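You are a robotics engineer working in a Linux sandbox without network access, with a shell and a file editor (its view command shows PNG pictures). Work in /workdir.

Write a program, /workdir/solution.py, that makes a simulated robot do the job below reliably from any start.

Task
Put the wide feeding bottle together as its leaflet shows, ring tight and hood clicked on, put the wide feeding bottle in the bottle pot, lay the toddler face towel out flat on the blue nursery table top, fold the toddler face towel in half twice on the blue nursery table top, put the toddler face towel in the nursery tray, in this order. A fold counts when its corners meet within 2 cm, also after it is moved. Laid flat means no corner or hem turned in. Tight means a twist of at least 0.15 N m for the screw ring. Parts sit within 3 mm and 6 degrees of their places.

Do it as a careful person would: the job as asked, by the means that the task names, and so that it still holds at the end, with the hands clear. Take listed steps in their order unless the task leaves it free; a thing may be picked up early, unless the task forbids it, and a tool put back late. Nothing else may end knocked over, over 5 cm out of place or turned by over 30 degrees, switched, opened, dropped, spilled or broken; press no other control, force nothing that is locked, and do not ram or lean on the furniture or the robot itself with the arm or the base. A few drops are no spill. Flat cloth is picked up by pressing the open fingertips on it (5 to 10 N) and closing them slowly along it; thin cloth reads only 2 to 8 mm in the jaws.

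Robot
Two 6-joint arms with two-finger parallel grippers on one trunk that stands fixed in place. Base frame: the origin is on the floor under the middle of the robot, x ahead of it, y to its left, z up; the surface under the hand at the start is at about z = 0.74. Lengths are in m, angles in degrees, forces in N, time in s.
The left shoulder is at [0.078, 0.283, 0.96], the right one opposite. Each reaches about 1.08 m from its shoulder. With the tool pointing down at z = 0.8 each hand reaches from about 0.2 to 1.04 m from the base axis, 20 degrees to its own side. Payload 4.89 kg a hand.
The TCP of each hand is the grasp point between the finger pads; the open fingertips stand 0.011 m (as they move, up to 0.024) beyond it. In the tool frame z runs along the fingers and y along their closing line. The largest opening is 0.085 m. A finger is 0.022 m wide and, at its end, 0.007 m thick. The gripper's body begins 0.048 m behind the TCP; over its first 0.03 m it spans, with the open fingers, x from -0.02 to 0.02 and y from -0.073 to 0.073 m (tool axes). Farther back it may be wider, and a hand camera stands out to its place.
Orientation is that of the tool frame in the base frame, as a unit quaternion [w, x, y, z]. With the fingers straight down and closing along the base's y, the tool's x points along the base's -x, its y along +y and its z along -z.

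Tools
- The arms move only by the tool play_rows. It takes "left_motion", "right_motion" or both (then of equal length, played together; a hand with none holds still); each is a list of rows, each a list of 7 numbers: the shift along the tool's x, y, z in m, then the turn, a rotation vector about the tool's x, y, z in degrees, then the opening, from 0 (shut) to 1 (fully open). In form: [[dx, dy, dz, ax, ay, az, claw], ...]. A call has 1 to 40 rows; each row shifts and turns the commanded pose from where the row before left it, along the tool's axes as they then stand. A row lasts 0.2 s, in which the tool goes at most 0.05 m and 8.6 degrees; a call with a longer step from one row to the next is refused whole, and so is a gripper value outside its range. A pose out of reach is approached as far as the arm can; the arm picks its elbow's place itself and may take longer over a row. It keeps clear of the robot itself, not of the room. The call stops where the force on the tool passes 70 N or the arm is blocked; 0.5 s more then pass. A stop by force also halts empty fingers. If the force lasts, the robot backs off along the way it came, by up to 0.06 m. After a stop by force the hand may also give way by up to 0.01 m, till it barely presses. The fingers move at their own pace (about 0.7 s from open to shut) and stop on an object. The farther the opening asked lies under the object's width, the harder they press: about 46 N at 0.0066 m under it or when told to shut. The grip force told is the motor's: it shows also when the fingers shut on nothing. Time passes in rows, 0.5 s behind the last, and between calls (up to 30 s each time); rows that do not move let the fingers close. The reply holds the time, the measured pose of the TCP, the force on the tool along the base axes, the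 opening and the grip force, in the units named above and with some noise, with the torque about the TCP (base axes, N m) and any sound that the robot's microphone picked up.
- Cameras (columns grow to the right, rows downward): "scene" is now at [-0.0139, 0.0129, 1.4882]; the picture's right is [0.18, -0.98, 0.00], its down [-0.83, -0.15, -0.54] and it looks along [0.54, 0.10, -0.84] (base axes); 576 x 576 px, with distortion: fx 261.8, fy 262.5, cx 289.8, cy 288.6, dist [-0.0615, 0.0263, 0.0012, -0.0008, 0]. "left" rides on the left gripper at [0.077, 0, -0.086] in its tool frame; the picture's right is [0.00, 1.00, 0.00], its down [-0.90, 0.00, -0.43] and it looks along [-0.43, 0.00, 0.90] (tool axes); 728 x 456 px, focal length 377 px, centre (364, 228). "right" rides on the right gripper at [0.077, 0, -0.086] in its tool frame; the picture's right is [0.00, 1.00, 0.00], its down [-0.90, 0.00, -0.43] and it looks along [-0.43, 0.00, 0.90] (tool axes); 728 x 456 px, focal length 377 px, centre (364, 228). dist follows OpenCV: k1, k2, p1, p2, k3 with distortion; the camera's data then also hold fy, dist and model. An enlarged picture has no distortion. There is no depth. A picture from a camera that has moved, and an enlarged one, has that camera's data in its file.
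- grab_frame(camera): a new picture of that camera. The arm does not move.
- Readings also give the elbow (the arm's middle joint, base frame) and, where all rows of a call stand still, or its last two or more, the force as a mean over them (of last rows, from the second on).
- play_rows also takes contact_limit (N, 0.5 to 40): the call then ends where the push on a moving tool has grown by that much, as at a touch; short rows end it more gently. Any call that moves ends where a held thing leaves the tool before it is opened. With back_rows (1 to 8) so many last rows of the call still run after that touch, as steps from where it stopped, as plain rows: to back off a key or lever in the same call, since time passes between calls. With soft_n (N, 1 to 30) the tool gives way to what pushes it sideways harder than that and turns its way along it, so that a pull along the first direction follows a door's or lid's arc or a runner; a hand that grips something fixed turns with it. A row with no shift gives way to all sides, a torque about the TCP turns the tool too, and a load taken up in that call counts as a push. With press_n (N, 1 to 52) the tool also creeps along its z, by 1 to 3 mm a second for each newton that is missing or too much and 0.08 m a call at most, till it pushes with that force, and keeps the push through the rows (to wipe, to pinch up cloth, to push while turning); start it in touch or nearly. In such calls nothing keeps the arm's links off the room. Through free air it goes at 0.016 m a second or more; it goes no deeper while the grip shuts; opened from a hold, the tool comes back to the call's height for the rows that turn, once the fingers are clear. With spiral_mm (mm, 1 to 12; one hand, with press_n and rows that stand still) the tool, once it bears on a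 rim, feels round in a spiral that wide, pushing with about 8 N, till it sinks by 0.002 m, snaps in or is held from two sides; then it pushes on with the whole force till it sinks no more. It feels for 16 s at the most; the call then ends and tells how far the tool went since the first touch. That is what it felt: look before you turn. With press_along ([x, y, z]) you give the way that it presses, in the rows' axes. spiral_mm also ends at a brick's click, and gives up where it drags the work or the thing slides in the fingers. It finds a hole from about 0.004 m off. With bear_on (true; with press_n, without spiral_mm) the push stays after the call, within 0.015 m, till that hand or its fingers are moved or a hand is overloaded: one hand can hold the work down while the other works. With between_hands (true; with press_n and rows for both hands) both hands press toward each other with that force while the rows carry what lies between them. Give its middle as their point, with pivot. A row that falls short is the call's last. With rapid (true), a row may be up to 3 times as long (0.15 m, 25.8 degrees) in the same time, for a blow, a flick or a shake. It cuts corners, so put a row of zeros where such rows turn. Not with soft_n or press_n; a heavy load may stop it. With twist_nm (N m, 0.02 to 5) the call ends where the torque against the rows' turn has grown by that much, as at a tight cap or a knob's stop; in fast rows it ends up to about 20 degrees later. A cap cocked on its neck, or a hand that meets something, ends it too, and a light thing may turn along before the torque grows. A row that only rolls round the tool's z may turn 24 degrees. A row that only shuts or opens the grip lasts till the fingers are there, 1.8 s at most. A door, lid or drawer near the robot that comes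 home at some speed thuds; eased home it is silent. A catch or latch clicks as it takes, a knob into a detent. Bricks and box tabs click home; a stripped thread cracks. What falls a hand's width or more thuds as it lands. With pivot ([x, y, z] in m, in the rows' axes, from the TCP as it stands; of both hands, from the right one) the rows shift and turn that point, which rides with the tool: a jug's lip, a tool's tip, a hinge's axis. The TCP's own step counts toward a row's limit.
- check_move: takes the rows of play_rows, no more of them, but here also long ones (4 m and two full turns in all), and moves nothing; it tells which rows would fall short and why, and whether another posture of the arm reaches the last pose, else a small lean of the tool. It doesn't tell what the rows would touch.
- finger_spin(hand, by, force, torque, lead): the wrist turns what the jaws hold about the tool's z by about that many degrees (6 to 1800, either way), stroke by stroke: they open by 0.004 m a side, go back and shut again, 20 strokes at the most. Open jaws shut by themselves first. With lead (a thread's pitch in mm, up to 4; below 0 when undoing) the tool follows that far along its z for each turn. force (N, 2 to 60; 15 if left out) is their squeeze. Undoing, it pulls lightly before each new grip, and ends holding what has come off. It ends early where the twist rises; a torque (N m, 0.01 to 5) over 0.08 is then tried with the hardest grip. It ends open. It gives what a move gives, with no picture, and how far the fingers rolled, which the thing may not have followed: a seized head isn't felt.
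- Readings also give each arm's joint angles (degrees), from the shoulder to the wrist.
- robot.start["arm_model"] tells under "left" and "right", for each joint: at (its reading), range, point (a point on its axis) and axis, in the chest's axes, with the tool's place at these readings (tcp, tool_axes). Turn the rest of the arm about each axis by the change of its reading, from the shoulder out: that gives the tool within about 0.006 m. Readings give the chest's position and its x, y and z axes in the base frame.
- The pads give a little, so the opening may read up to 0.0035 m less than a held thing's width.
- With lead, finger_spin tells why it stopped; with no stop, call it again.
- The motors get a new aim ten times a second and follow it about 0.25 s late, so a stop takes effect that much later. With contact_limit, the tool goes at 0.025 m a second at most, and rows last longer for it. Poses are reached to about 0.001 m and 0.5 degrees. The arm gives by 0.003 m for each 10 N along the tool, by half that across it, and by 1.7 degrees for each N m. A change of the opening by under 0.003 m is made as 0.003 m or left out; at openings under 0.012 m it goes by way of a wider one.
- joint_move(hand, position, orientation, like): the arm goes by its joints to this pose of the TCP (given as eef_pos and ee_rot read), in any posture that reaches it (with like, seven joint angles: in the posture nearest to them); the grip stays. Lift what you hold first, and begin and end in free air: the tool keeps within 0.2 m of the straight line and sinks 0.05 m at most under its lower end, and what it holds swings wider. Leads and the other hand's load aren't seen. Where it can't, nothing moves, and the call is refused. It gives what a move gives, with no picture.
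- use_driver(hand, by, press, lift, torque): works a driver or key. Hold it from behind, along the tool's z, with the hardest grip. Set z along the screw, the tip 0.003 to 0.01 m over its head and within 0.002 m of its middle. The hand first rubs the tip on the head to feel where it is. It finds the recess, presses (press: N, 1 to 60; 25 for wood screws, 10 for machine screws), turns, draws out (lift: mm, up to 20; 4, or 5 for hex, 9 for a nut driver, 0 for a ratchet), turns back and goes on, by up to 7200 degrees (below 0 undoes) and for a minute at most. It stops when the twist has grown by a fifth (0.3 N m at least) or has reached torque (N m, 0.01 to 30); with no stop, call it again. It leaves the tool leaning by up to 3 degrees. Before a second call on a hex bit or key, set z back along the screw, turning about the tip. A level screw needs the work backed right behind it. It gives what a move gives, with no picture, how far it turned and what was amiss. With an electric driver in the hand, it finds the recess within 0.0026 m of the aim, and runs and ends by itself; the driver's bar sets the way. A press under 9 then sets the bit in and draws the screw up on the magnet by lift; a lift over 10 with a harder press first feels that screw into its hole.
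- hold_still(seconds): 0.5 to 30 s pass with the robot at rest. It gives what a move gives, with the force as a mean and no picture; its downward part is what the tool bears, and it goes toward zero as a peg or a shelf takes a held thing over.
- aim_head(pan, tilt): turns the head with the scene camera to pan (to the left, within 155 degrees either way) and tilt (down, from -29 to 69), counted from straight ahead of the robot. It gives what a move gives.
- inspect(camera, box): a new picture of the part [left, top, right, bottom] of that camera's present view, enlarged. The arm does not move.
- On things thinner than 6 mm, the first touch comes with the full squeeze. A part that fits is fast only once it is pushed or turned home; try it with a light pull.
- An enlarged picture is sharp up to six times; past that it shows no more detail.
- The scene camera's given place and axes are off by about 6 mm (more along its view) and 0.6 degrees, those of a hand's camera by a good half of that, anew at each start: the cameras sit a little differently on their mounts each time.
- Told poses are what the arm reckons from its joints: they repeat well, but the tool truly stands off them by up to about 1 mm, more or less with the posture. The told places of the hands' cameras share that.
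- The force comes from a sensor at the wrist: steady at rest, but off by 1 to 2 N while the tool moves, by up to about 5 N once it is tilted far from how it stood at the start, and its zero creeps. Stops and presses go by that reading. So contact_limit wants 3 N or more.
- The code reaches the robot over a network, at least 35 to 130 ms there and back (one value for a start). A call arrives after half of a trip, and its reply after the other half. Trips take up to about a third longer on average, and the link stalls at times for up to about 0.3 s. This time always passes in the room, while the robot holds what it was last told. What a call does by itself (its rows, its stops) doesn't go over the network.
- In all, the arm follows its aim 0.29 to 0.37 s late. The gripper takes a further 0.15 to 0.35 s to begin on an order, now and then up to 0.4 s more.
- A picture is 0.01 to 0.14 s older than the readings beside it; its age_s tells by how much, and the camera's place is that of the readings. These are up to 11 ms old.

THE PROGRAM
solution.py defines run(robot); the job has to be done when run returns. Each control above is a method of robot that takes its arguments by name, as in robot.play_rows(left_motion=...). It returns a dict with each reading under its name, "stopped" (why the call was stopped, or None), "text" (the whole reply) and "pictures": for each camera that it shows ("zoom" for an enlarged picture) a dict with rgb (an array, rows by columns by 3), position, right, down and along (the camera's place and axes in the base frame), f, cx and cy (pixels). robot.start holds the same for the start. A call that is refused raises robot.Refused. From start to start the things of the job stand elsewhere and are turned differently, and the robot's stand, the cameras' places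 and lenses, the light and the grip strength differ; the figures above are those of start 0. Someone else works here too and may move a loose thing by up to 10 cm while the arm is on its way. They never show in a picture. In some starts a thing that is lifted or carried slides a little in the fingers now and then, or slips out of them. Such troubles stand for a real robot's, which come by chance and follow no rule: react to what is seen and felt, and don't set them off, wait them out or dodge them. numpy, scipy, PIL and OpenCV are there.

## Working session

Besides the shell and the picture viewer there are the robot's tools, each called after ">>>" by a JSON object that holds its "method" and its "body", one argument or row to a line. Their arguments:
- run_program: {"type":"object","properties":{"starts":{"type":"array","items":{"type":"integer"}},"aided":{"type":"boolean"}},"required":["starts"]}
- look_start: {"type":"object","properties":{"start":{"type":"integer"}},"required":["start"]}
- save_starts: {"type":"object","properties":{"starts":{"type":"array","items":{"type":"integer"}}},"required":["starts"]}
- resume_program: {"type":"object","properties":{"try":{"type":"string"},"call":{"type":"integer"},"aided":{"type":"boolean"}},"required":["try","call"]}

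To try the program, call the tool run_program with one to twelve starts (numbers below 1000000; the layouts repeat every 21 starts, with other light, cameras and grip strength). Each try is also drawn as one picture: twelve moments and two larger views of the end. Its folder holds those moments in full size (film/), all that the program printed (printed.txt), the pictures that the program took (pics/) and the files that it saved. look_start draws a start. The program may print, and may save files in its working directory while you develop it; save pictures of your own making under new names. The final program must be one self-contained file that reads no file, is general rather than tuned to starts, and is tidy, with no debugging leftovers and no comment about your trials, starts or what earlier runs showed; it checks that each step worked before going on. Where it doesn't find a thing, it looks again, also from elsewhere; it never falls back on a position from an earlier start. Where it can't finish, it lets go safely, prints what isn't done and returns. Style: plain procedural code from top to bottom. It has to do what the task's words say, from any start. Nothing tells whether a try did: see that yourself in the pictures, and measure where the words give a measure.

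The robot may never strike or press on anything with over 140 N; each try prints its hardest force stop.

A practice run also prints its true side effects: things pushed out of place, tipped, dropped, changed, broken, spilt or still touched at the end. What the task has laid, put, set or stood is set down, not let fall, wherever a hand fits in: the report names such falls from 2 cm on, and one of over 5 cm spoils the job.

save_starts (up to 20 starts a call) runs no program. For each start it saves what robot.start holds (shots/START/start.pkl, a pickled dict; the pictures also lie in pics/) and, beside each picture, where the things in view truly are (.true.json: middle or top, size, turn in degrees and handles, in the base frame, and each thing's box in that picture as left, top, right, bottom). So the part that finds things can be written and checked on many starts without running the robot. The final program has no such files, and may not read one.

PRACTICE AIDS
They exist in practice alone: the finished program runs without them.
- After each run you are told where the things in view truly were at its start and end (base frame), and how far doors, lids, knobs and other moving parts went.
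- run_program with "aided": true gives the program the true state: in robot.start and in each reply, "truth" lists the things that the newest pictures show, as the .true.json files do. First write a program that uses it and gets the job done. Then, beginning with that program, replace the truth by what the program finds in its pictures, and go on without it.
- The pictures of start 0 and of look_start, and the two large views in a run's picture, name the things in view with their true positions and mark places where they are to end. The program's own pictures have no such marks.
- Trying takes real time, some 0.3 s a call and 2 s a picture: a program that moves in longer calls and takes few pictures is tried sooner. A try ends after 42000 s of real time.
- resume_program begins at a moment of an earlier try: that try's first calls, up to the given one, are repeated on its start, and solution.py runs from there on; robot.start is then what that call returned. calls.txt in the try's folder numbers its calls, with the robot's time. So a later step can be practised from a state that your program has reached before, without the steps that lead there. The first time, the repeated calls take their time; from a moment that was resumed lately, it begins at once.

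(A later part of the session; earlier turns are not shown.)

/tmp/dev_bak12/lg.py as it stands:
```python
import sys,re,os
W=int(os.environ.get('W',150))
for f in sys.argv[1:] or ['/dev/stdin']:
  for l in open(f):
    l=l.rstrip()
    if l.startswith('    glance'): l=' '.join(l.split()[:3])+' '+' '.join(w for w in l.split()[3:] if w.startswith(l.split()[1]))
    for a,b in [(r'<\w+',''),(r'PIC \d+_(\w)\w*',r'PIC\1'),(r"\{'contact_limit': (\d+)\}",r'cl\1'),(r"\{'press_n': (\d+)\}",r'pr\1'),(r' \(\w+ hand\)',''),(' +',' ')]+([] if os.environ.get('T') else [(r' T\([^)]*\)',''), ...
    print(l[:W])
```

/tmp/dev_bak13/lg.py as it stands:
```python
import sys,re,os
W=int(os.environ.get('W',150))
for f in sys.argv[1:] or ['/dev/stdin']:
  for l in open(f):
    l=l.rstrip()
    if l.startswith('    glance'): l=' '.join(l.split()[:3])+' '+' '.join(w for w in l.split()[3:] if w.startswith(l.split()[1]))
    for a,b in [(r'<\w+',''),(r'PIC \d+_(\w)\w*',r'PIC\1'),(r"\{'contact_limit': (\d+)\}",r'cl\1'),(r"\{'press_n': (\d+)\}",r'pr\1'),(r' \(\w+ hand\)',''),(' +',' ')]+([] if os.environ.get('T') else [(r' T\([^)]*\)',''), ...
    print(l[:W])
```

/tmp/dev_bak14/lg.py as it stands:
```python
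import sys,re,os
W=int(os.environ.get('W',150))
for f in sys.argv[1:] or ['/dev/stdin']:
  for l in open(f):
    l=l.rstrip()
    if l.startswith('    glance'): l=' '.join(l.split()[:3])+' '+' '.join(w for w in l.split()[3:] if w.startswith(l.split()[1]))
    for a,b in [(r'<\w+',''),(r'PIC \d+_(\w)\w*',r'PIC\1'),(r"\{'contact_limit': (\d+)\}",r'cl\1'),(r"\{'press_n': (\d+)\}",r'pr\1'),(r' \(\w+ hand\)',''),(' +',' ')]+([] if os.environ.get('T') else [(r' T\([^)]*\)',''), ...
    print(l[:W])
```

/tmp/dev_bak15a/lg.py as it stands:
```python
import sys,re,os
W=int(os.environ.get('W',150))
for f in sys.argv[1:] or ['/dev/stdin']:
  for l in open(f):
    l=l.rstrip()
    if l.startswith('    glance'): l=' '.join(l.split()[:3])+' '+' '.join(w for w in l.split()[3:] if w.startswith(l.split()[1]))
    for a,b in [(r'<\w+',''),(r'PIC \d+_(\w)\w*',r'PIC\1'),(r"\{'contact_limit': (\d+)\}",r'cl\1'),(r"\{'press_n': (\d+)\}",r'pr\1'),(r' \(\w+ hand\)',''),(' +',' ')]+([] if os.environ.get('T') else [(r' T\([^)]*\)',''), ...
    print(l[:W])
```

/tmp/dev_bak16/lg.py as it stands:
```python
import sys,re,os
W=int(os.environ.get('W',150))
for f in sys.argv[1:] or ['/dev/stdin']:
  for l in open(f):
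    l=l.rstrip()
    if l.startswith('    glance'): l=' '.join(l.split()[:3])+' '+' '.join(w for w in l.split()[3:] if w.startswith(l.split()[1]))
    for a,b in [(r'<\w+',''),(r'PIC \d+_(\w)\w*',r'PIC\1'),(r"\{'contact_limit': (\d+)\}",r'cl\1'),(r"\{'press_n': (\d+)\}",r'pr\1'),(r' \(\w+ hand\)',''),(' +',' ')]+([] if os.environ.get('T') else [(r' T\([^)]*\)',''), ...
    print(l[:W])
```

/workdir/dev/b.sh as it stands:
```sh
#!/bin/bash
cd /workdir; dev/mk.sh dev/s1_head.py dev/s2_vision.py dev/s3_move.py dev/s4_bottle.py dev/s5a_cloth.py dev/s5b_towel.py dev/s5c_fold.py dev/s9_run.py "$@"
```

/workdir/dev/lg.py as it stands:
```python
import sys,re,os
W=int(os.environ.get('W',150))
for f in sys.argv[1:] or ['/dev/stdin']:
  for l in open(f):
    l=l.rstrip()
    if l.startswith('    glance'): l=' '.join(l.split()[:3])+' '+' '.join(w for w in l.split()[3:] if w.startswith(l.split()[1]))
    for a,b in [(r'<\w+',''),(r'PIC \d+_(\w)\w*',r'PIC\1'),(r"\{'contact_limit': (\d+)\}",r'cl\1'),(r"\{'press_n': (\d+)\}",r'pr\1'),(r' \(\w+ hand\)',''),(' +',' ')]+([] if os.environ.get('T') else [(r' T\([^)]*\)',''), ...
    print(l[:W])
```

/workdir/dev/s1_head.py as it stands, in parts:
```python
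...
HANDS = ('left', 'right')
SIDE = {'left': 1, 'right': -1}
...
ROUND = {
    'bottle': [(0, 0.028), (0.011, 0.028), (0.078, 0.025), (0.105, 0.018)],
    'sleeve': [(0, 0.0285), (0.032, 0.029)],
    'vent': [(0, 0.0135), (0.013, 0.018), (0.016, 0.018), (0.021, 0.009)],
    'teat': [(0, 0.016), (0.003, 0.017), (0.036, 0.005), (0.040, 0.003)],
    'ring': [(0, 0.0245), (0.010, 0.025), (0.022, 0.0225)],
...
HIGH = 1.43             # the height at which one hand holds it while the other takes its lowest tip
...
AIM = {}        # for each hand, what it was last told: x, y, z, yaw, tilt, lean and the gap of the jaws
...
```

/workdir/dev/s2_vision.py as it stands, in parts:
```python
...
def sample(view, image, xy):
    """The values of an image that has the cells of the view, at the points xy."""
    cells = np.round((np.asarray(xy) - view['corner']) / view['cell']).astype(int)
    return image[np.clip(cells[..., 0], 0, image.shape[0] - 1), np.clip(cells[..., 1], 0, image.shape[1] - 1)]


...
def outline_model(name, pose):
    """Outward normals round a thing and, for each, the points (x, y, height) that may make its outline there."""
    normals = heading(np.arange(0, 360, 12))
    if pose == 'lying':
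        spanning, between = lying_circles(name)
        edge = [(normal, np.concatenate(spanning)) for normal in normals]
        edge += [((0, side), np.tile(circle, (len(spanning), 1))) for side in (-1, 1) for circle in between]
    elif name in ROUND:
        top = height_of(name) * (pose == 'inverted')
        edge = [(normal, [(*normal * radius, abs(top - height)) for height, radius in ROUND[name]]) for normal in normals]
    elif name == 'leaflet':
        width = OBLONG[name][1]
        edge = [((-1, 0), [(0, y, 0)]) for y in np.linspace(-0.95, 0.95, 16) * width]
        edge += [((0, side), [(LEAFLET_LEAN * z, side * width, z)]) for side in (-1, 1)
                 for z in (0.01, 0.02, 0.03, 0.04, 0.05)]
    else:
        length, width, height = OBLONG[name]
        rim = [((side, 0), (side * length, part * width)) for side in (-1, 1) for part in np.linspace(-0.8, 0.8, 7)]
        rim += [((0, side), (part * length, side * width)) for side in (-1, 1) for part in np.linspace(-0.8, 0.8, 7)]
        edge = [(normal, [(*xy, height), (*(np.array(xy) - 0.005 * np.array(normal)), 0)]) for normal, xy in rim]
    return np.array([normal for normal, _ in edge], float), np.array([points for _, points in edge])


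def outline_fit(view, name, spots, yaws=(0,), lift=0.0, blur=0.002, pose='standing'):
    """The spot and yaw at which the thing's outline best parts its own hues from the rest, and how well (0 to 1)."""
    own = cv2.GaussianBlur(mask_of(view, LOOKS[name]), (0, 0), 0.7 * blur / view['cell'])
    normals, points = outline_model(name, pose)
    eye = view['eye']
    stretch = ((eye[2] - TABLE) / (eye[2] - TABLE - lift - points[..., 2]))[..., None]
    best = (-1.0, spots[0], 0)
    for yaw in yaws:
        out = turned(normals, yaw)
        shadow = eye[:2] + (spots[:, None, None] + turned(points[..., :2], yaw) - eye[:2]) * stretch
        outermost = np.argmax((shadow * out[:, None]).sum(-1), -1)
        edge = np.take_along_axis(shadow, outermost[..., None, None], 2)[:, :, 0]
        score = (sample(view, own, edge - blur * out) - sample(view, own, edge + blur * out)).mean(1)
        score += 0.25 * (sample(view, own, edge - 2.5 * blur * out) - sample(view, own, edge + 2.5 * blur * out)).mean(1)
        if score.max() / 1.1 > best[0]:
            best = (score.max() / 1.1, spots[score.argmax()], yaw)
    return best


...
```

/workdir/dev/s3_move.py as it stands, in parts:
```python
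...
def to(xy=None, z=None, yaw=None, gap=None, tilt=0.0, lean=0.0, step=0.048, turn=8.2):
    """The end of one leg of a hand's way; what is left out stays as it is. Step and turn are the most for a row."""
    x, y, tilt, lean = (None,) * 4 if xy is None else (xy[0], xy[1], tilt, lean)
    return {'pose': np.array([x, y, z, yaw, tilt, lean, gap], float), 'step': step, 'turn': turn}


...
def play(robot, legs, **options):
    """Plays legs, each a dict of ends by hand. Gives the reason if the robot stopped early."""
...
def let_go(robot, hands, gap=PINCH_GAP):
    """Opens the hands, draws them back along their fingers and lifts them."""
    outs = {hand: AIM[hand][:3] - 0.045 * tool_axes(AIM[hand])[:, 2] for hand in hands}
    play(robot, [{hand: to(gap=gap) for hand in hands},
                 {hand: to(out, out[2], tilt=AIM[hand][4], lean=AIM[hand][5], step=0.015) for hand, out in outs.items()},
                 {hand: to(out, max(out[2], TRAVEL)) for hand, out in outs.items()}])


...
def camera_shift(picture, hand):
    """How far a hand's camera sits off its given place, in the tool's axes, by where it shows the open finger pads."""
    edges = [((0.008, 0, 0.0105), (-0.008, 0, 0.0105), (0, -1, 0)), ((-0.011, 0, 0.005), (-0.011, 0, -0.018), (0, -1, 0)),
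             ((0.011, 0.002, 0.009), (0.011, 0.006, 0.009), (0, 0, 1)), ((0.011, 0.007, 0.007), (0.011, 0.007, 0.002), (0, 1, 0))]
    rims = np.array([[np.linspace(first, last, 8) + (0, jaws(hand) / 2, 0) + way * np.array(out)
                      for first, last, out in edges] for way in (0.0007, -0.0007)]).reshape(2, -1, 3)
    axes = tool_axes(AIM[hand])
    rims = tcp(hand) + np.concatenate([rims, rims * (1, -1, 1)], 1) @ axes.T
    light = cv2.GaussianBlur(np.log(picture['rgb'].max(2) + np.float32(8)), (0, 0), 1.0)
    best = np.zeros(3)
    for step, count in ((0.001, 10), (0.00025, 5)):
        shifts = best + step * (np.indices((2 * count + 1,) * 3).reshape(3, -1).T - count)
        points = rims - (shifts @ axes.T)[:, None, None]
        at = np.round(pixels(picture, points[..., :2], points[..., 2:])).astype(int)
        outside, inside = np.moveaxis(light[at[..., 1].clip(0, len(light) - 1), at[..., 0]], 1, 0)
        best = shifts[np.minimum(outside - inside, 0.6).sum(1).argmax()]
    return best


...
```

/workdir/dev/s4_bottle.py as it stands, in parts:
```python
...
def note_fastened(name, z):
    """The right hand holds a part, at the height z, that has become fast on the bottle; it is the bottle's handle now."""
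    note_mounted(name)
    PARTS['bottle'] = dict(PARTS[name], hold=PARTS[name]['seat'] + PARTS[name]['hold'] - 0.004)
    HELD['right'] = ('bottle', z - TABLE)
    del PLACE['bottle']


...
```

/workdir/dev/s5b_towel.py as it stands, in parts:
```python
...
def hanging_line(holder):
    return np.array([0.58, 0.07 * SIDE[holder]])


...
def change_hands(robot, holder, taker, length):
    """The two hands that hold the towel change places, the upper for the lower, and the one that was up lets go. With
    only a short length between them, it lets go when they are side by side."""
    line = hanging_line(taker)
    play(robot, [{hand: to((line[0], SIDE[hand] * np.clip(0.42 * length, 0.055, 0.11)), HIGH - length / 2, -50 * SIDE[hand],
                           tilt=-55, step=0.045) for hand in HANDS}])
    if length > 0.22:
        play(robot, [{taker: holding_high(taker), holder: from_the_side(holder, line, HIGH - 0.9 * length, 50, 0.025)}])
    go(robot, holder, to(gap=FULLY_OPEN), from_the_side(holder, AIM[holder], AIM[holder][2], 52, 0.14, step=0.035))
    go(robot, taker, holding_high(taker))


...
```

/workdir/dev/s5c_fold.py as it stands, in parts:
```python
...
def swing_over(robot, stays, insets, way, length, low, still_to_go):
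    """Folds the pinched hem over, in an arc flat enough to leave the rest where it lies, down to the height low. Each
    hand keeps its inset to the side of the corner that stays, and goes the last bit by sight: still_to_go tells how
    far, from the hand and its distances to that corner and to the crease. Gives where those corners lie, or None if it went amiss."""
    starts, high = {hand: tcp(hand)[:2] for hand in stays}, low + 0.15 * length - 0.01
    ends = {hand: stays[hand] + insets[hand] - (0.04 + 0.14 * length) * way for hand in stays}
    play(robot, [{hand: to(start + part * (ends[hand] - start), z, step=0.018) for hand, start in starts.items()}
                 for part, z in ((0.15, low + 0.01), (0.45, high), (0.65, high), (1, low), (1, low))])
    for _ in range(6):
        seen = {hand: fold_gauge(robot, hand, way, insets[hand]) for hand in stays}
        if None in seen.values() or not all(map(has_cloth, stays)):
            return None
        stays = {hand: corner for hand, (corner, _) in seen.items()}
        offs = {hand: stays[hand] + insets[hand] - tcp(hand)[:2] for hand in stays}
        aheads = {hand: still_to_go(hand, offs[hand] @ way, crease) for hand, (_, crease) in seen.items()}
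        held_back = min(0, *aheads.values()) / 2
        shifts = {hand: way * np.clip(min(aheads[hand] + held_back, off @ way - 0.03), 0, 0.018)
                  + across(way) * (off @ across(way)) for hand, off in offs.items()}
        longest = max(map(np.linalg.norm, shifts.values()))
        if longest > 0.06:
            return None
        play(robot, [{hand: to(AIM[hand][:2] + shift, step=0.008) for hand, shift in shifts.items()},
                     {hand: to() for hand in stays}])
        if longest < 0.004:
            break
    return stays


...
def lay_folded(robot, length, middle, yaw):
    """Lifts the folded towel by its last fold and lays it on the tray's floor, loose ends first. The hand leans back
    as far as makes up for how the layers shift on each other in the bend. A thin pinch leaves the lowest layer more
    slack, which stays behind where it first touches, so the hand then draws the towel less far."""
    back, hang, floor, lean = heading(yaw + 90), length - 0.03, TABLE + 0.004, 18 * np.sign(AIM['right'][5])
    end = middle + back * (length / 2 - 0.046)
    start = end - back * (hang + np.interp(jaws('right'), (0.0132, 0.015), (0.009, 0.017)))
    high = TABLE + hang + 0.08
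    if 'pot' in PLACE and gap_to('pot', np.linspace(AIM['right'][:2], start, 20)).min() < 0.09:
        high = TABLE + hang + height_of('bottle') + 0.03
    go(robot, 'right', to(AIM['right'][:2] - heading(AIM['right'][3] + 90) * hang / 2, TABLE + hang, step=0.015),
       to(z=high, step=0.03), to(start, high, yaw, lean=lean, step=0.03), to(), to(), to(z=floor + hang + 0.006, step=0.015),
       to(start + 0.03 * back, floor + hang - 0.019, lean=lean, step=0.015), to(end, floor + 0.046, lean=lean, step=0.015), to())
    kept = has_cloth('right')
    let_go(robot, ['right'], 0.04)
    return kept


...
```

```bash
cd /workdir; cp -r dev /tmp/dev_bak17 2>/dev/null; python3 - <<'E'
def rep(f,a,b):
    s=open(f).read(); assert s.count(a)==1,(f,a,s.count(a)); open(f,'w').write(s.replace(a,b))
rep('dev/s2_vision.py',"""        edge = [(normal, [(*normal * radius, abs(top - height)) for height, radius in ROUND[name]]) for normal in normals]
""","""        edge = [(normal, [(*normal * radius, abs(top - z)) for z, radius in ROUND[name]]) for normal in normals]
""")
rep('dev/s2_vision.py',"""        score = (sample(view, own, edge - blur * out) - sample(view, own, edge + blur * out)).mean(1)
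        score += 0.25 * (sample(view, own, edge - 2.5 * blur * out) - sample(view, own, edge + 2.5 * blur * out)).mean(1)
""","""        score = sum(weight * (sample(view, own, edge - off * out) - sample(view, own, edge + off * out)).mean(1)
                    for weight, off in ((1, blur), (0.25, 2.5 * blur)))
""")
rep('dev/s3_move.py',"""                 {hand: to(out, out[2], tilt=AIM[hand][4], lean=AIM[hand][5], step=0.015) for hand, out in outs.items()},
""","""                 {hand: to(out, out[2], tilt=AIM[hand][4], lean=AIM[hand][5], step=0.015)
                  for hand, out in outs.items()},
""")
rep('dev/s3_move.py',"""    edges = [((0.008, 0, 0.0105), (-0.008, 0, 0.0105), (0, -1, 0)), ((-0.011, 0, 0.005), (-0.011, 0, -0.018), (0, -1, 0)),
             ((0.011, 0.002, 0.009), (0.011, 0.006, 0.009), (0, 0, 1)), ((0.011, 0.007, 0.007), (0.011, 0.007, 0.002), (0, 1, 0))]
""","""    edges = [((0.008, 0, 0.0105), (-0.008, 0, 0.0105), (0, -1, 0)),
             ((-0.011, 0, 0.005), (-0.011, 0, -0.018), (0, -1, 0)),
             ((0.011, 0.002, 0.009), (0.011, 0.006, 0.009), (0, 0, 1)),
             ((0.011, 0.007, 0.007), (0.011, 0.007, 0.002), (0, 1, 0))]
""")
rep('dev/s4_bottle.py','''    """The right hand holds a part, at the height z, that has become fast on the bottle; it is the bottle's handle now."""''',
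'''    """The part that the right hand holds at the height z has become fast on the bottle, and is its handle now."""''')
rep('dev/s5b_towel.py',"""    line = hanging_line(taker)
    play(robot, [{hand: to((line[0], SIDE[hand] * np.clip(0.42 * length, 0.055, 0.11)), HIGH - length / 2, -50 * SIDE[hand],
                           tilt=-55, step=0.045) for hand in HANDS}])
""","""    line, aside = hanging_line(taker), np.clip(0.42 * length, 0.055, 0.11)
    play(robot, [{hand: to((line[0], SIDE[hand] * aside), HIGH - length / 2, -50 * SIDE[hand], tilt=-55, step=0.045)
                  for hand in HANDS}])
""")
rep('dev/s5c_fold.py','''    far, from the hand and its distances to that corner and to the crease. Gives where those corners lie, or None if it went amiss."""''',
'''    far, from the hand and its distances to that corner and to the crease. Gives where those corners lie, or None if
    it went amiss."""''')
rep('dev/s5c_fold.py',"""       to(z=high, step=0.03), to(start, high, yaw, lean=lean, step=0.03), to(), to(), to(z=floor + hang + 0.006, step=0.015),
       to(start + 0.03 * back, floor + hang - 0.019, lean=lean, step=0.015), to(end, floor + 0.046, lean=lean, step=0.015), to())
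""","""       to(z=high, step=0.03), to(start, high, yaw, lean=lean, step=0.03), to(), to(),
       to(z=floor + hang + 0.006, step=0.015), to(start + 0.03 * back, floor + hang - 0.019, lean=lean, step=0.015),
       to(end, floor + 0.046, lean=lean, step=0.015), to())
""")
E
awk 'length>120 {print FILENAME":"FNR}' dev/s[0-9]*.py; dev/b.sh dev/dbg.py dev/x5.py; timeout 250 python3 dev/mock.py 3 2>&1 | tail -15
```

```text
3 done 566 calls 1256 s ['sleeve', 'vent', 'teat', 'ring', 'hood']
```

```bash
cd /workdir
tail -3 solution.py
```

```text
        log('GIVEUP',e); print('GIVEUP',e); let_go_safely(robot)
    if way: return_pot(robot,way)
    park(robot); shot(robot)
```

>>> {"method": "run_program", "body": {
  "starts": [113,116,119,108,110,112,121,123],
  "aided": false
}}

```text
start 113: the program ran to its end; ended at 1068 s after 642 calls; force stops 0; side effects: face towel is still touched; picture: runs/042_start113/film.png
truly, at the start (base frame, m): wide feeding bottle middle [0.543, 0.072, 0.792], turned 172.0 degrees; grip sleeve middle [0.535, 0.202, 0.756], turned -88.0 degrees; air vent middle [0.629, -0.064, 0.75], turned 132.0 degrees; amber teat middle [0.702, 0.065, 0.76], turned 142.0 degrees; screw ring middle [0.353, -0.065, 0.751], turned -99.0 degrees; teat hood middle [0.458, -0.095, 0.766], turned 140.0 degrees; bottle pot top [0.388, 0.022, 0.744], turned 93.0 degrees; toddler face towel middle [0.529, 0.373, 0.765], its own corners [[0.611, 0.405, 0.776], [0.62, 0.332, 0.747], [0.604, 0.361, 0.763], [0.462, 0.472, 0.747]], 28% lying open; blue nursery table top top [0.655, 0.05, 0.74], turned -90.0 degrees; nursery tray top [0.545, -0.301, 0.744], turned -77.0 degrees; small towel basket middle [0.534, 0.396, 0.762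], turned -68.0 degrees; nursery tray middle [0.545, -0.301, 0.757], turned -77.0 degrees; bottle leaflet middle [0.855, 0.1, 0.873], turned -94.0 degrees; bottle pot middle [0.388, 0.022, 0.77], turned 93.0 degrees
truly, at the end (base frame, m): wide feeding bottle middle [0.332, -0.327, 0.796], turned -170.0 degrees; grip sleeve middle [0.332, -0.327, 0.771], turned -17.0 degrees; screw ring middle [0.332, -0.327, 0.849], turned -132.0 degrees; teat hood middle [0.332, -0.327, 0.875], turned 54.0 degrees; bottle pot top [0.331, -0.323, 0.744], turned 99.0 degrees; toddler face towel middle [0.452, 0.015, 0.748], its own corners [[0.386, -0.146, 0.746], [0.399, -0.14, 0.743], [0.41, 0.163, 0.753], [0.404, 0.169, 0.762]], 45% lying open; blue nursery table top top [0.655, 0.05, 0.74], turned -90.0 degrees; nursery tray top [0.545, -0.301, 0.744], turned -77.0 degrees; small towel basket middle [0.534, 0.401, 0.762], turned -69.0 degrees; bottle pot middle [0.331, -0.323, 0.77], turned 99.0 degrees; nursery tray middle [0.545, -0.301, 0.757], turned -77.0 degrees; bottle leaflet middle [0.855, 0.1, 0.873], turned -94.0 degrees
8, in play
    READING.update(robot.play_rows(**rows, **options))
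                   ~~~~~~~~~~~~~~~^^^^^^^^^^^^^^^^^^^
  File "solution.py", line 1893, in call
    if _tm.time()-_T0>CAP: raise RuntimeError('wall cap')
                           ^^^^^^^^^^^^^^^^^^^^^^^^^^^^^^
RuntimeError: wall cap

start 116: the program ran to its end; ended at 837 s after 491 calls; force stops 0; side effects: none; picture: runs/042_start116/film.png
truly, at the start (base frame, m): wide feeding bottle middle [0.347, -0.123, 0.792], turned -6.0 degrees; grip sleeve middle [0.487, 0.125, 0.756], turned 92.0 degrees; air vent middle [0.603, -0.005, 0.75], turned 161.0 degrees; amber teat middle [0.478, -0.174, 0.76], turned 97.0 degrees; screw ring middle [0.504, -0.09, 0.751], turned 96.0 degrees; teat hood middle [0.619, -0.101, 0.766], turned 62.0 degrees; bottle pot top [0.406, 0.032, 0.744], turned 100.0 degrees; toddler face towel middle [0.531, 0.325, 0.766], its own corners [[0.611, 0.354, 0.776], [0.62, 0.283, 0.747], [0.603, 0.299, 0.758], [0.468, 0.424, 0.747]], 26% lying open; blue nursery table top top [0.655, 0.0, 0.74], turned -90.0 degrees; nursery tray top [0.487, -0.363, 0.744], turned -88.0 degrees; nursery tray middle [0.487, -0.363, 0.757], turned -88.0 degrees; small towel basket middle [0.55, 0.355, 0.762], turned -120.0 degrees; bottle leaflet middle [0.826, -0.108, 0.873], turned -106.0 degrees; bottle pot middle [0.406, 0.032, 0.77], turned 100.0 degrees
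truly, at the end (base frame, m): wide feeding bottle middle [0.409, 0.035, 0.796], turned 7.0 degrees; grip sleeve middle [0.408, 0.035, 0.771], turned 109.0 degrees; screw ring middle [0.409, 0.035, 0.849], turned 104.0 degrees; teat hood middle [0.409, 0.035, 0.875], turned -29.0 degrees; bottle pot top [0.405, 0.034, 0.744], turned 102.0 degrees; toddler face towel middle [0.482, -0.356, 0.756], its own corners [[0.425, -0.438, 0.747], [0.428, -0.445, 0.756], [0.429, -0.447, 0.762], [0.422, -0.429, 0.768]], 27% lying open; blue nursery table top top [0.655, 0.0, 0.74], turned -90.0 degrees; nursery tray top [0.487, -0.363, 0.744], turned -88.0 degrees; nursery tray middle [0.487, -0.363, 0.757], turned -88.0 degrees; small towel basket middle [0.55, 0.355, 0.762], turned -120.0 degrees

start 119: the program ran to its end; ended at 562 s after 297 calls; force stops 0; side effects: none; picture: runs/042_start119/film.png
truly, at the start (base frame, m): wide feeding bottle middle [0.635, 0.16, 0.792], turned 1.0 degrees; grip sleeve middle [0.534, 0.243, 0.756], turned -49.0 degrees; air vent middle [0.595, -0.034, 0.75], turned -176.0 degrees; amber teat middle [0.648, 0.032, 0.76], turned 26.0 degrees; screw ring middle [0.732, 0.01, 0.751], turned 92.0 degrees; teat hood middle [0.762, 0.144, 0.766], turned 52.0 degrees; bottle pot top [0.49, 0.029, 0.744], turned 54.0 degrees; toddler face towel middle [0.627, 0.429, 0.767], its own corners [[0.707, 0.458, 0.785], [0.715, 0.388, 0.762], [0.698, 0.406, 0.772], [0.559, 0.527, 0.747]], 26% lying open; blue nursery table top top [0.755, 0.1, 0.74], turned -90.0 degrees; nursery tray top [0.657, -0.246, 0.744], turned -87.0 degrees; nursery tray middle [0.657, -0.246, 0.757], turned -87.0 degrees; small towel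 basket middle [0.629, 0.462, 0.762], turned -69.0 degrees; bottle pot middle [0.49, 0.029, 0.77], turned 54.0 degrees
truly, at the end (base frame, m): wide feeding bottle middle [0.494, 0.025, 0.796], turned -91.0 degrees; grip sleeve middle [0.494, 0.025, 0.771], turned -155.0 degrees; screw ring middle [0.494, 0.025, 0.849], turned -22.0 degrees; teat hood middle [0.494, 0.025, 0.875], turned -35.0 degrees; bottle pot top [0.491, 0.026, 0.744], turned 56.0 degrees; toddler face towel middle [0.659, -0.246, 0.757], its own corners [[0.606, -0.334, 0.747], [0.617, -0.334, 0.753], [0.601, -0.332, 0.752], [0.595, -0.32, 0.765]], 27% lying open; blue nursery table top top [0.755, 0.1, 0.74], turned -90.0 degrees; nursery tray top [0.657, -0.246, 0.744], turned -87.0 degrees; small towel basket middle [0.629, 0.462, 0.762], turned -69.0 degrees

start 108: the program ran to its end; ended at 955 s after 530 calls; force stops 0; side effects: face towel is still touched; picture: runs/042_start108/film.png
truly, at the start (base frame, m): wide feeding bottle middle [0.548, -0.04, 0.792], turned -22.0 degrees; grip sleeve middle [0.379, 0.013, 0.756], turned -171.0 degrees; air vent middle [0.401, 0.107, 0.75], turned 40.0 degrees; amber teat middle [0.636, -0.035, 0.76], turned -139.0 degrees; screw ring middle [0.634, 0.053, 0.751], turned -6.0 degrees; teat hood middle [0.358, -0.114, 0.766], turned -170.0 degrees; bottle pot top [0.35, -0.272, 0.744], turned -108.0 degrees; toddler face towel middle [0.528, 0.325, 0.766], its own corners [[0.611, 0.353, 0.776], [0.62, 0.283, 0.748], [0.602, 0.301, 0.761], [0.463, 0.423, 0.747]], 26% lying open; blue nursery table top top [0.655, 0.0, 0.74], turned -90.0 degrees; nursery tray top [0.56, -0.245, 0.744], turned -87.0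 degrees; nursery tray middle [0.56, -0.245, 0.757], turned -87.0 degrees; bottle pot middle [0.35, -0.272, 0.77], turned -108.0 degrees; small towel basket middle [0.551, 0.349, 0.762], turned -91.0 degrees; bottle leaflet middle [0.809, -0.04, 0.873], turned -90.0 degrees
truly, at the end (base frame, m): wide feeding bottle middle [0.666, 0.138, 0.772], turned -77.0 degrees; grip sleeve middle [0.644, 0.135, 0.77], turned -101.0 degrees; amber teat middle [0.742, 0.147, 0.779], turned 111.0 degrees; screw ring middle [0.718, 0.144, 0.776], turned -74.0 degrees; bottle pot top [0.35, -0.272, 0.744], turned -108.0 degrees; toddler face towel middle [0.525, 0.057, 1.071], its own corners [[0.515, 0.224, 1.147], [0.547, 0.194, 0.922], [0.513, 0.037, 1.017], [0.516, -0.12, 1.167]], 15% lying open; blue nursery table top top [0.655, 0.0, 0.74], turned -90.0 degrees; nursery tray top [0.56, -0.245, 0.744], turned -87.0 degrees; small towel basket middle [0.551, 0.349, 0.762], turned -91.0 degrees; nursery tray middle [0.56, -0.245, 0.757], turned -87.0 degrees
GIVEUP the hood is not to be seen
e "solution.py", line 1938, in shot
    robot.inspect(camera='scene',box=box)
    ~~~~~~~~~~~~~^^^^^^^^^^^^^^^^^^^^^^^^
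  File "solution.py", line 1893, in call
    if _tm.time()-_T0>CAP: raise RuntimeError('wall cap')
                           ^^^^^^^^^^^^^^^^^^^^^^^^^^^^^^
RuntimeError: wall cap

start 110: the program ran to its end; ended at 1094 s after 687 calls; force stops 0; side effects: face towel is still touched; picture: runs/042_start110/film.png
truly, at the start (base frame, m): wide feeding bottle middle [0.658, -0.07, 0.792], turned 60.0 degrees; grip sleeve middle [0.765, 0.011, 0.756], turned 133.0 degrees; air vent middle [0.563, -0.094, 0.75], turned 3.0 degrees; amber teat middle [0.581, 0.085, 0.76], turned 42.0 degrees; screw ring middle [0.49, 0.04, 0.751], turned -124.0 degrees; teat hood middle [0.654, 0.238, 0.766], turned -56.0 degrees; bottle pot top [0.461, -0.298, 0.744], turned -68.0 degrees; toddler face towel middle [0.636, 0.378, 0.77], its own corners [[0.713, 0.405, 0.776], [0.72, 0.333, 0.753], [0.709, 0.355, 0.758], [0.577, 0.473, 0.757]], 23% lying open; blue nursery table top top [0.755, 0.05, 0.74], turned -90.0 degrees; nursery tray top [0.642, -0.265, 0.744], turned -89.0 degrees; bottle pot middle [0.461, -0.298, 0.77], turned -68.0 degrees; nursery tray middle [0.642, -0.265, 0.757], turned -89.0 degrees
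truly, at the end (base frame, m): wide feeding bottle middle [0.457, -0.296, 0.796], turned -97.0 degrees; grip sleeve middle [0.458, -0.296, 0.771], turned -28.0 degrees; screw ring middle [0.457, -0.296, 0.849], turned 114.0 degrees; teat hood middle [0.457, -0.296, 0.875], turned -77.0 degrees; toddler face towel middle [0.612, 0.088, 0.749], its own corners [[0.686, -0.071, 0.78], [0.603, 0.008, 0.743], [0.461, 0.231, 0.746], [0.676, 0.253, 0.762]], 74% lying open; blue nursery table top top [0.755, 0.05, 0.74], turned -90.0 degrees; nursery tray top [0.695, -0.237, 0.744], turned -89.0 degrees; small towel basket middle [0.69, 0.411, 0.762], turned -89.0 degrees; nursery tray middle [0.695, -0.237, 0.757], turned -89.0 degrees; bottle leaflet middle [0.959, -0.014, 0.873], turned -79.0 degrees; bottle pot middle [0.461, -0.298, 0.77], turned -68.0 degrees
8, in play
    READING.update(robot.play_rows(**rows, **options))
                   ~~~~~~~~~~~~~~~^^^^^^^^^^^^^^^^^^^
  File "solution.py", line 1893, in call
    if _tm.time()-_T0>CAP: raise RuntimeError('wall cap')
                           ^^^^^^^^^^^^^^^^^^^^^^^^^^^^^^
RuntimeError: wall cap

start 112: the program ran to its end; ended at 729 s after 434 calls; force stops 0; side effects: none; picture: runs/042_start112/film.png
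truly, at the start (base frame, m): wide feeding bottle middle [0.579, -0.139, 0.792], turned 69.0 degrees; grip sleeve middle [0.663, -0.11, 0.756], turned 1.0 degrees; air vent middle [0.819, -0.039, 0.75], turned 159.0 degrees; amber teat middle [0.68, 0.145, 0.76], turned -166.0 degrees; screw ring middle [0.609, 0.038, 0.751], turned -44.0 degrees; teat hood middle [0.76, -0.115, 0.766], turned 153.0 degrees; bottle pot top [0.471, -0.097, 0.744], turned -41.0 degrees; toddler face towel middle [0.635, 0.322, 0.773], its own corners [[0.711, 0.352, 0.775], [0.72, 0.281, 0.748], [0.706, 0.307, 0.757], [0.556, 0.393, 0.743]], 24% lying open; blue nursery table top top [0.755, 0.0, 0.74], turned -90.0 degrees; nursery tray top [0.77, -0.372, 0.744], turned -95.0 degrees; bottle pot middle [0.471, -0.097, 0.77], turned -41.0 degrees; small towel basket middle [0.714, 0.306, 0.762], turned -88.0 degrees
truly, at the end (base frame, m): wide feeding bottle middle [0.468, -0.101, 0.796], turned -4.0 degrees; grip sleeve middle [0.467, -0.101, 0.771], turned -68.0 degrees; screw ring middle [0.468, -0.101, 0.849], turned -165.0 degrees; teat hood middle [0.468, -0.101, 0.875], turned 63.0 degrees; bottle pot top [0.464, -0.101, 0.744], turned -39.0 degrees; toddler face towel middle [0.771, -0.375, 0.756], its own corners [[0.714, -0.457, 0.747], [0.705, -0.458, 0.751], [0.712, -0.458, 0.759], [0.711, -0.444, 0.769]], 26% lying open; blue nursery table top top [0.755, 0.0, 0.74], turned -90.0 degrees; nursery tray top [0.77, -0.372, 0.744], turned -95.0 degrees

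start 121: the program ran to its end; ended at 840 s after 519 calls; force stops 0; side effects: none; picture: runs/042_start121/film.png
truly, at the start (base frame, m): wide feeding bottle middle [0.572, -0.169, 0.792], turned -120.0 degrees; grip sleeve middle [0.628, 0.018, 0.756], turned 166.0 degrees; air vent middle [0.518, -0.004, 0.75], turned -128.0 degrees; amber teat middle [0.48, -0.068, 0.76], turned -95.0 degrees; screw ring middle [0.336, 0.026, 0.751], turned 101.0 degrees; teat hood middle [0.603, -0.081, 0.766], turned 14.0 degrees; bottle pot top [0.375, -0.236, 0.744], turned -88.0 degrees; toddler face towel middle [0.529, 0.322, 0.765], its own corners [[0.611, 0.354, 0.776], [0.62, 0.283, 0.748], [0.603, 0.306, 0.759], [0.466, 0.42, 0.747]], 28% lying open; blue nursery table top top [0.655, 0.0, 0.74], turned -90.0 degrees; nursery tray top [0.645, -0.37, 0.744], turned -119.0 degrees; bottle leaflet middle [0.825, 0.048, 0.873], turned -92.0 degrees; small towel basket middle [0.546, 0.326, 0.762], turned -107.0 degrees; bottle pot middle [0.375, -0.236, 0.77], turned -88.0 degrees; nursery tray middle [0.645, -0.37, 0.757], turned -119.0 degrees
truly, at the end (base frame, m): wide feeding bottle middle [0.372, -0.239, 0.796], turned -112.0 degrees; grip sleeve middle [0.371, -0.239, 0.771], turned 158.0 degrees; screw ring middle [0.372, -0.239, 0.849], turned 103.0 degrees; teat hood middle [0.372, -0.239, 0.875], turned -78.0 degrees; bottle pot top [0.368, -0.239, 0.744], turned -93.0 degrees; toddler face towel middle [0.651, -0.367, 0.756], its own corners [[0.56, -0.407, 0.748], [0.555, -0.414, 0.755], [0.563, -0.419, 0.762], [0.562, -0.4, 0.768]], 27% lying open; blue nursery table top top [0.655, 0.0, 0.74], turned -90.0 degrees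; nursery tray top [0.645, -0.37, 0.744], turned -119.0 degrees; small towel basket middle [0.546, 0.326, 0.762], turned -107.0 degrees; nursery tray middle [0.645, -0.37, 0.757], turned -119.0 degrees; bottle pot middle [0.368, -0.239, 0.77], turned -93.0 degrees

start 123: the program ran to its end; ended at 1168 s after 704 calls; force stops 0; side effects: face towel is still touched; picture: runs/042_start123/film.png
truly, at the start (base frame, m): wide feeding bottle middle [0.653, -0.011, 0.792], turned -140.0 degrees; grip sleeve middle [0.595, 0.103, 0.756], turned -91.0 degrees; air vent middle [0.758, 0.177, 0.75], turned 146.0 degrees; amber teat middle [0.614, -0.085, 0.76], turned 1.0 degrees; screw ring middle [0.762, 0.094, 0.751], turned 74.0 degrees; teat hood middle [0.789, 0.006, 0.766], turned -28.0 degrees; bottle pot top [0.635, -0.278, 0.744], turned -120.0 degrees; toddler face towel middle [0.679, 0.373, 0.765], its own corners [[0.764, 0.4, 0.773], [0.771, 0.332, 0.753], [0.757, 0.355, 0.766], [0.605, 0.474, 0.747]], 28% lying open; blue nursery table top top [0.805, 0.05, 0.74], turned -90.0 degrees; nursery tray top [0.826, -0.255, 0.744], turned -91.0 degrees; bottle pot middle [0.635, -0.278, 0.77], turned -120.0 degrees; nursery tray middle [0.826, -0.255, 0.757], turned -91.0 degrees; small towel basket middle [0.674, 0.362, 0.762], turned -105.0 degrees
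truly, at the end (base frame, m): wide feeding bottle middle [0.635, -0.277, 0.796], turned -80.0 degrees; grip sleeve middle [0.634, -0.276, 0.771], turned -69.0 degrees; screw ring middle [0.635, -0.277, 0.849], turned 107.0 degrees; teat hood middle [0.635, -0.277, 0.875], turned -119.0 degrees; bottle pot top [0.635, -0.278, 0.744], turned -120.0 degrees; toddler face towel middle [0.83, -0.252, 0.757], its own corners [[0.772, -0.332, 0.747], [0.776, -0.339, 0.754], [0.808, -0.335, 0.77], [0.805, -0.301, 0.793]], 26% lying open; blue nursery table top top [0.805, 0.05, 0.74], turned -90.0 degrees; nursery tray top [0.826, -0.255, 0.744], turned -91.0 degrees; nursery tray middle [0.826, -0.255, 0.757], turned -91.0 degrees; bottle pot middle [0.635, -0.278, 0.77], turned -120.0 degrees; small towel basket middle [0.674, 0.362, 0.762], turned -105.0 degrees; bottle leaflet middle [1.007, 0.081, 0.873], turned -90.0 degrees
e "solution.py", line 1938, in shot
    robot.inspect(camera='scene',box=box)
    ~~~~~~~~~~~~~^^^^^^^^^^^^^^^^^^^^^^^^
  File "solution.py", line 1893, in call
    if _tm.time()-_T0>CAP: raise RuntimeError('wall cap')
                           ^^^^^^^^^^^^^^^^^^^^^^^^^^^^^^
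RuntimeError: wall cap
```

```bash
cd /workdir; ls runs | tail -8; cat dev/tl.sh; for s in 113 116 119 108 110 112 121 123; do echo == $s; grep -E "fold_lengthwise =>|fold_across =>|put_in_tray =>|BOTTLE DONE|GIVEUP|TOWEL DONE|END|hangs_open|can_fold" runs/042_start$s/log.txt | tr -s ' ' | tr '\n' ';' ; echo; done
```

```text
042_start108
042_start110
042_start112
042_start113
042_start116
042_start119
042_start121
042_start123
#!/bin/bash
# brief towel log
for d in "$@"; do echo "=== $d"; W=${W:-165} python3 /workdir/dev/lg.py $d/log.txt | sed -E 's/ (bottle|sleeve|vent|teat|ring|hood|pot)\([^)]*\)//g' | sed -n '/CLEARED\|BOTTLE DONE/,/Traceback/p' | grep -v -E "^#[0-9]+ PIC.$|survey|hover|park|pinch:|look:|PIC[lr] |change_hands:|take_diagonal:|box_of|let_go:|draw_taut:|lay_flat:|towel_place|pinch_middle:" | awk '/lowest_tip \(/{l=$0;next} /take_lowest_tip:/{if(l!=""){print $1,$2,"tip",$4,$5; l=""}; next} {print}'; done
== 113
BOTTLE DONE; hangs_open => True; can_fold => True; fold_lengthwise => None; can_fold => True; fold_lengthwise => 11,10,8,10; fold_across => 16; put_in_tray => 23; hangs_open => False; hangs_open => False; hangs_open => False; hangs_open => True; can_fold => True; fold_lengthwise => 14,11,2,5; do_towel(robot); log('TOWEL DONE');END wall 10815;
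== 116
BOTTLE DONE; hangs_open => False; hangs_open => False; hangs_open => False; hangs_open => True; can_fold => True; fold_lengthwise => 11,2,17,14; can_fold => False; hangs_open => True; can_fold => False; hangs_open => True; can_fold => True; fold_lengthwise => None; can_fold => True; fold_lengthwise => None; hangs_open => True; can_fold => True; fold_lengthwise => 14,6,5,9; fold_across => 17; put_in_tray => 17;TOWEL DONE;END wall 7303;
== 119
BOTTLE DONE; hangs_open => True; can_fold => True; fold_lengthwise => 9,-4,6,-5; fold_across => 10; put_in_tray => 14;TOWEL DONE;END wall 3696;
== 108
GIVEUP the hood is not to be seen; hangs_open => False; hangs_open => False; hangs_open => False; hangs_open => False; hangs_open => True; hangs_open => False; hangs_open => False; do_towel(robot); log('TOWEL DONE');END wall 10820;
== 110
BOTTLE DONE; hangs_open => True; can_fold => True; fold_lengthwise => 5,9,19,3; fold_across => 24; hangs_open => True; can_fold => False; hangs_open => True; can_fold => True; fold_lengthwise => 14,4,11,-1; fold_across => 29; hangs_open => False; hangs_open => True; can_fold => False; hangs_open => True; can_fold => True; fold_lengthwise => 5,14,15,-11; fold_across => 19; put_in_tray => inf; hangs_open => False; hangs_open => True; do_towel(robot); log('TOWEL DONE');END wall 10803;
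== 112
BOTTLE DONE; hangs_open => True; can_fold => True; fold_lengthwise => 22,-26,2,12; hangs_open => True; can_fold => False; hangs_open => True; can_fold => True; fold_lengthwise => 13,3,7,14; fold_across => 16; put_in_tray => 17;TOWEL DONE;END wall 6009;
== 121
BOTTLE DONE; hangs_open => True; can_fold => True; fold_lengthwise => None; can_fold => True; fold_lengthwise => None; hangs_open => True; can_fold => True; fold_lengthwise => 13,2,11,8; fold_across => 16; put_in_tray => 20; hangs_open => False; hangs_open => True; hangs_open => True; can_fold => True; fold_lengthwise => 11,2,10,10; fold_across => 14; put_in_tray => 14;TOWEL DONE;END wall 7375;
== 123
BOTTLE DONE; hangs_open => False; hangs_open => True; can_fold => False; hangs_open => True; can_fold => True; fold_lengthwise => 15,11,-4,9; fold_across => 19; put_in_tray => inf; hangs_open => False; hangs_open => True; can_fold => False; can_fold => False; can_fold => False; can_fold => False; can_fold => False; hangs_open => True; can_fold => False; hangs_open => True; can_fold => True; fold_lengthwise => 11,6,8,8; fold_across => 17; put_in_tray => 20; do_towel(robot); log('TOWEL DONE');END wall 10802;
```

```bash
cd /workdir; W=190 python3 dev/lg.py runs/042_start108/log.txt | sed -n '1,/GIVEUP/p' | tail -75
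```

```text
#119 231s tighten_ring:1018 L(514.5,92.7,1043.9) o85.2 F0.4
#120 233s park:419 L(448.8,519.4,1060.4) o85.2 F0.4
#121 236s tighten_ring:1020 R(533,163.2,883.3) o49.2 F0.4
#122 238s tighten_ring:1021 R(533.2,163.3,854.7) o49.2 F0.6 cl4 row 10: touch
#123 240s release:645 R(532.8,162.9,924.9) o70.0 F-0.2
#124 PICr
 find_near ring 0.85 d(-2.5,0)
#125 242s travel:428 R(357,-114,925.8) o70.0 F0.1
#126 PICr
glance hood True hood(356,-114)
#127 244s close_on:756 R(356.9,-114.6,825.9) o70.0 F0.3
#128 246s close_on:757 R(356.7,-114.5,775.6) o70.0 F0.1 cl6
#129 PICr
 find_near hood 0.84 d(-1,0)
#130 248s line_up:405 R(356.6,-114.6,773.6) o70.0 F0.5
#131 250s close_on:764 R(356.6,-114.5,773.7) o50.0 F0.5
#132 254s close_on:766 R(356.6,-114.6,773.9) o50.0 F-0.1
#133 258s carry:656 R(533.6,163.7,958.7) o49.6 F-0.3
#134 PICr
 find_near bottle 0.57 d(-1,-0.5)
#135 261s lower_to_seat:846 R(533.8,163.3,901.5) o49.6 F0.1 cl4
#136 264s lower_to_seat:849 R(533.7,163.2,874.9) o49.6 F0.7 cl4
#137 265s take_back:887 R(533.6,163.1,954.5) o49.6 F0
#138 269s carry:656 R(396.1,72.9,959.9) o49.6 F0.4
#139 270s set_down:669 R(396.8,72.5,804.5) o49.6 F0.4
#140 273s set_down:670 R(396.6,72.4,770.4) o49.6 F0 cl4
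#141 275s release:645 R(396.2,72.5,925.6) o70.0 F-0.2
#142 277s travel:428 R(533.5,163.4,957) o70.0 F0
#143 PICr
glance bottle True bottle(529,163)
#144 278s close_on:756 R(529.5,163.7,915) o70.0 F0.2
#145 281s close_on:757 R(529.8,163.5,862.8) o70.0 F0.3 cl6
#146 PICr
 find_near bottle 0.43 d(4,0.5)
#147 282s line_up:405 R(529.6,163.5,861.5) o70.0 F0.1
#148 284s close_on:764 R(529.6,163.5,861.6) o49.6 F0.2
#149 288s close_on:766 R(529.8,163.5,862) o49.2 F0.3
#150 290s release:645 R(529.6,163.3,925.4) o70.0 F0.7
#151 292s park:419 R(450.8,-519.6,1062.4) o70.0 F-0.1
#152 PICs
#153 PICs
 survey leaflet(713,-41) tray(559,-245) basket(553,351) pot(347,-274) bottle(529,164) hood(396,71)
#154 296s travel:428 R(357,71.4,950.5) o85.2 F0.1
#155 PICr
#156 299s travel:428 R(399.2,71.4,925.4) o70.0 F-0.3
#157 PICr
glance hood True hood(396,71)
#158 301s close_on:756 R(397.3,71.9,825.5) o70.0 F0.6
#159 304s close_on:757 R(397.5,71.6,775.6) o70.0 F0.7 cl6
#160 PICr
 find_near hood 0.82 d(-1,1)
#161 305s line_up:405 R(397.6,71.7,773.5) o70.0 F0.2
#162 307s close_on:764 R(397.6,71.7,773.5) o49.6 F0
#163 311s close_on:766 R(397.6,71.6,773.5) o49.6 F0.2
#164 314s carry:656 R(531,163.6,960.3) o5.2 F0.1 row 13: the held thing left the tool heard: thud
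#165 316s lose:640 R(530.9,163.5,960.3) o60.0 F0.1 heard: thud
#166 319s park:419 R(450.1,-520.1,1059.7) o60.0 F0.2
#167 PICs
#168 PICs
 survey leaflet(713,-41) tray(559,-245) basket(553,351) pot(348,-274) bottle(529,164)
#169 338s travel:428 R(813.7,-263.5,949.8) o84.8 F0.3
#170 PICr
#171 342s travel:428 R(552.6,-0.7,949.9) o84.8 F-0.4
#172 PICr
#173 345s travel:428 R(333.3,-0.8,950.4) o84.8 F0.3
#174 PICr
#175 348s travel:428 R(502.8,249.2,950.4) o84.8 F-0.3
#176 PICr
#177 351s travel:428 R(332.6,249.5,950.6) o84.8 F-0.6
#178 PICr
#179 355s travel:428 R(332.5,-280.1,949.5) o84.8 F0.4
#180 PICr
#181 358s travel:428 R(552.5,-280.1,949.6) o84.8 F0
#182 PICr
GIVEUP the hood is not to be seen
```

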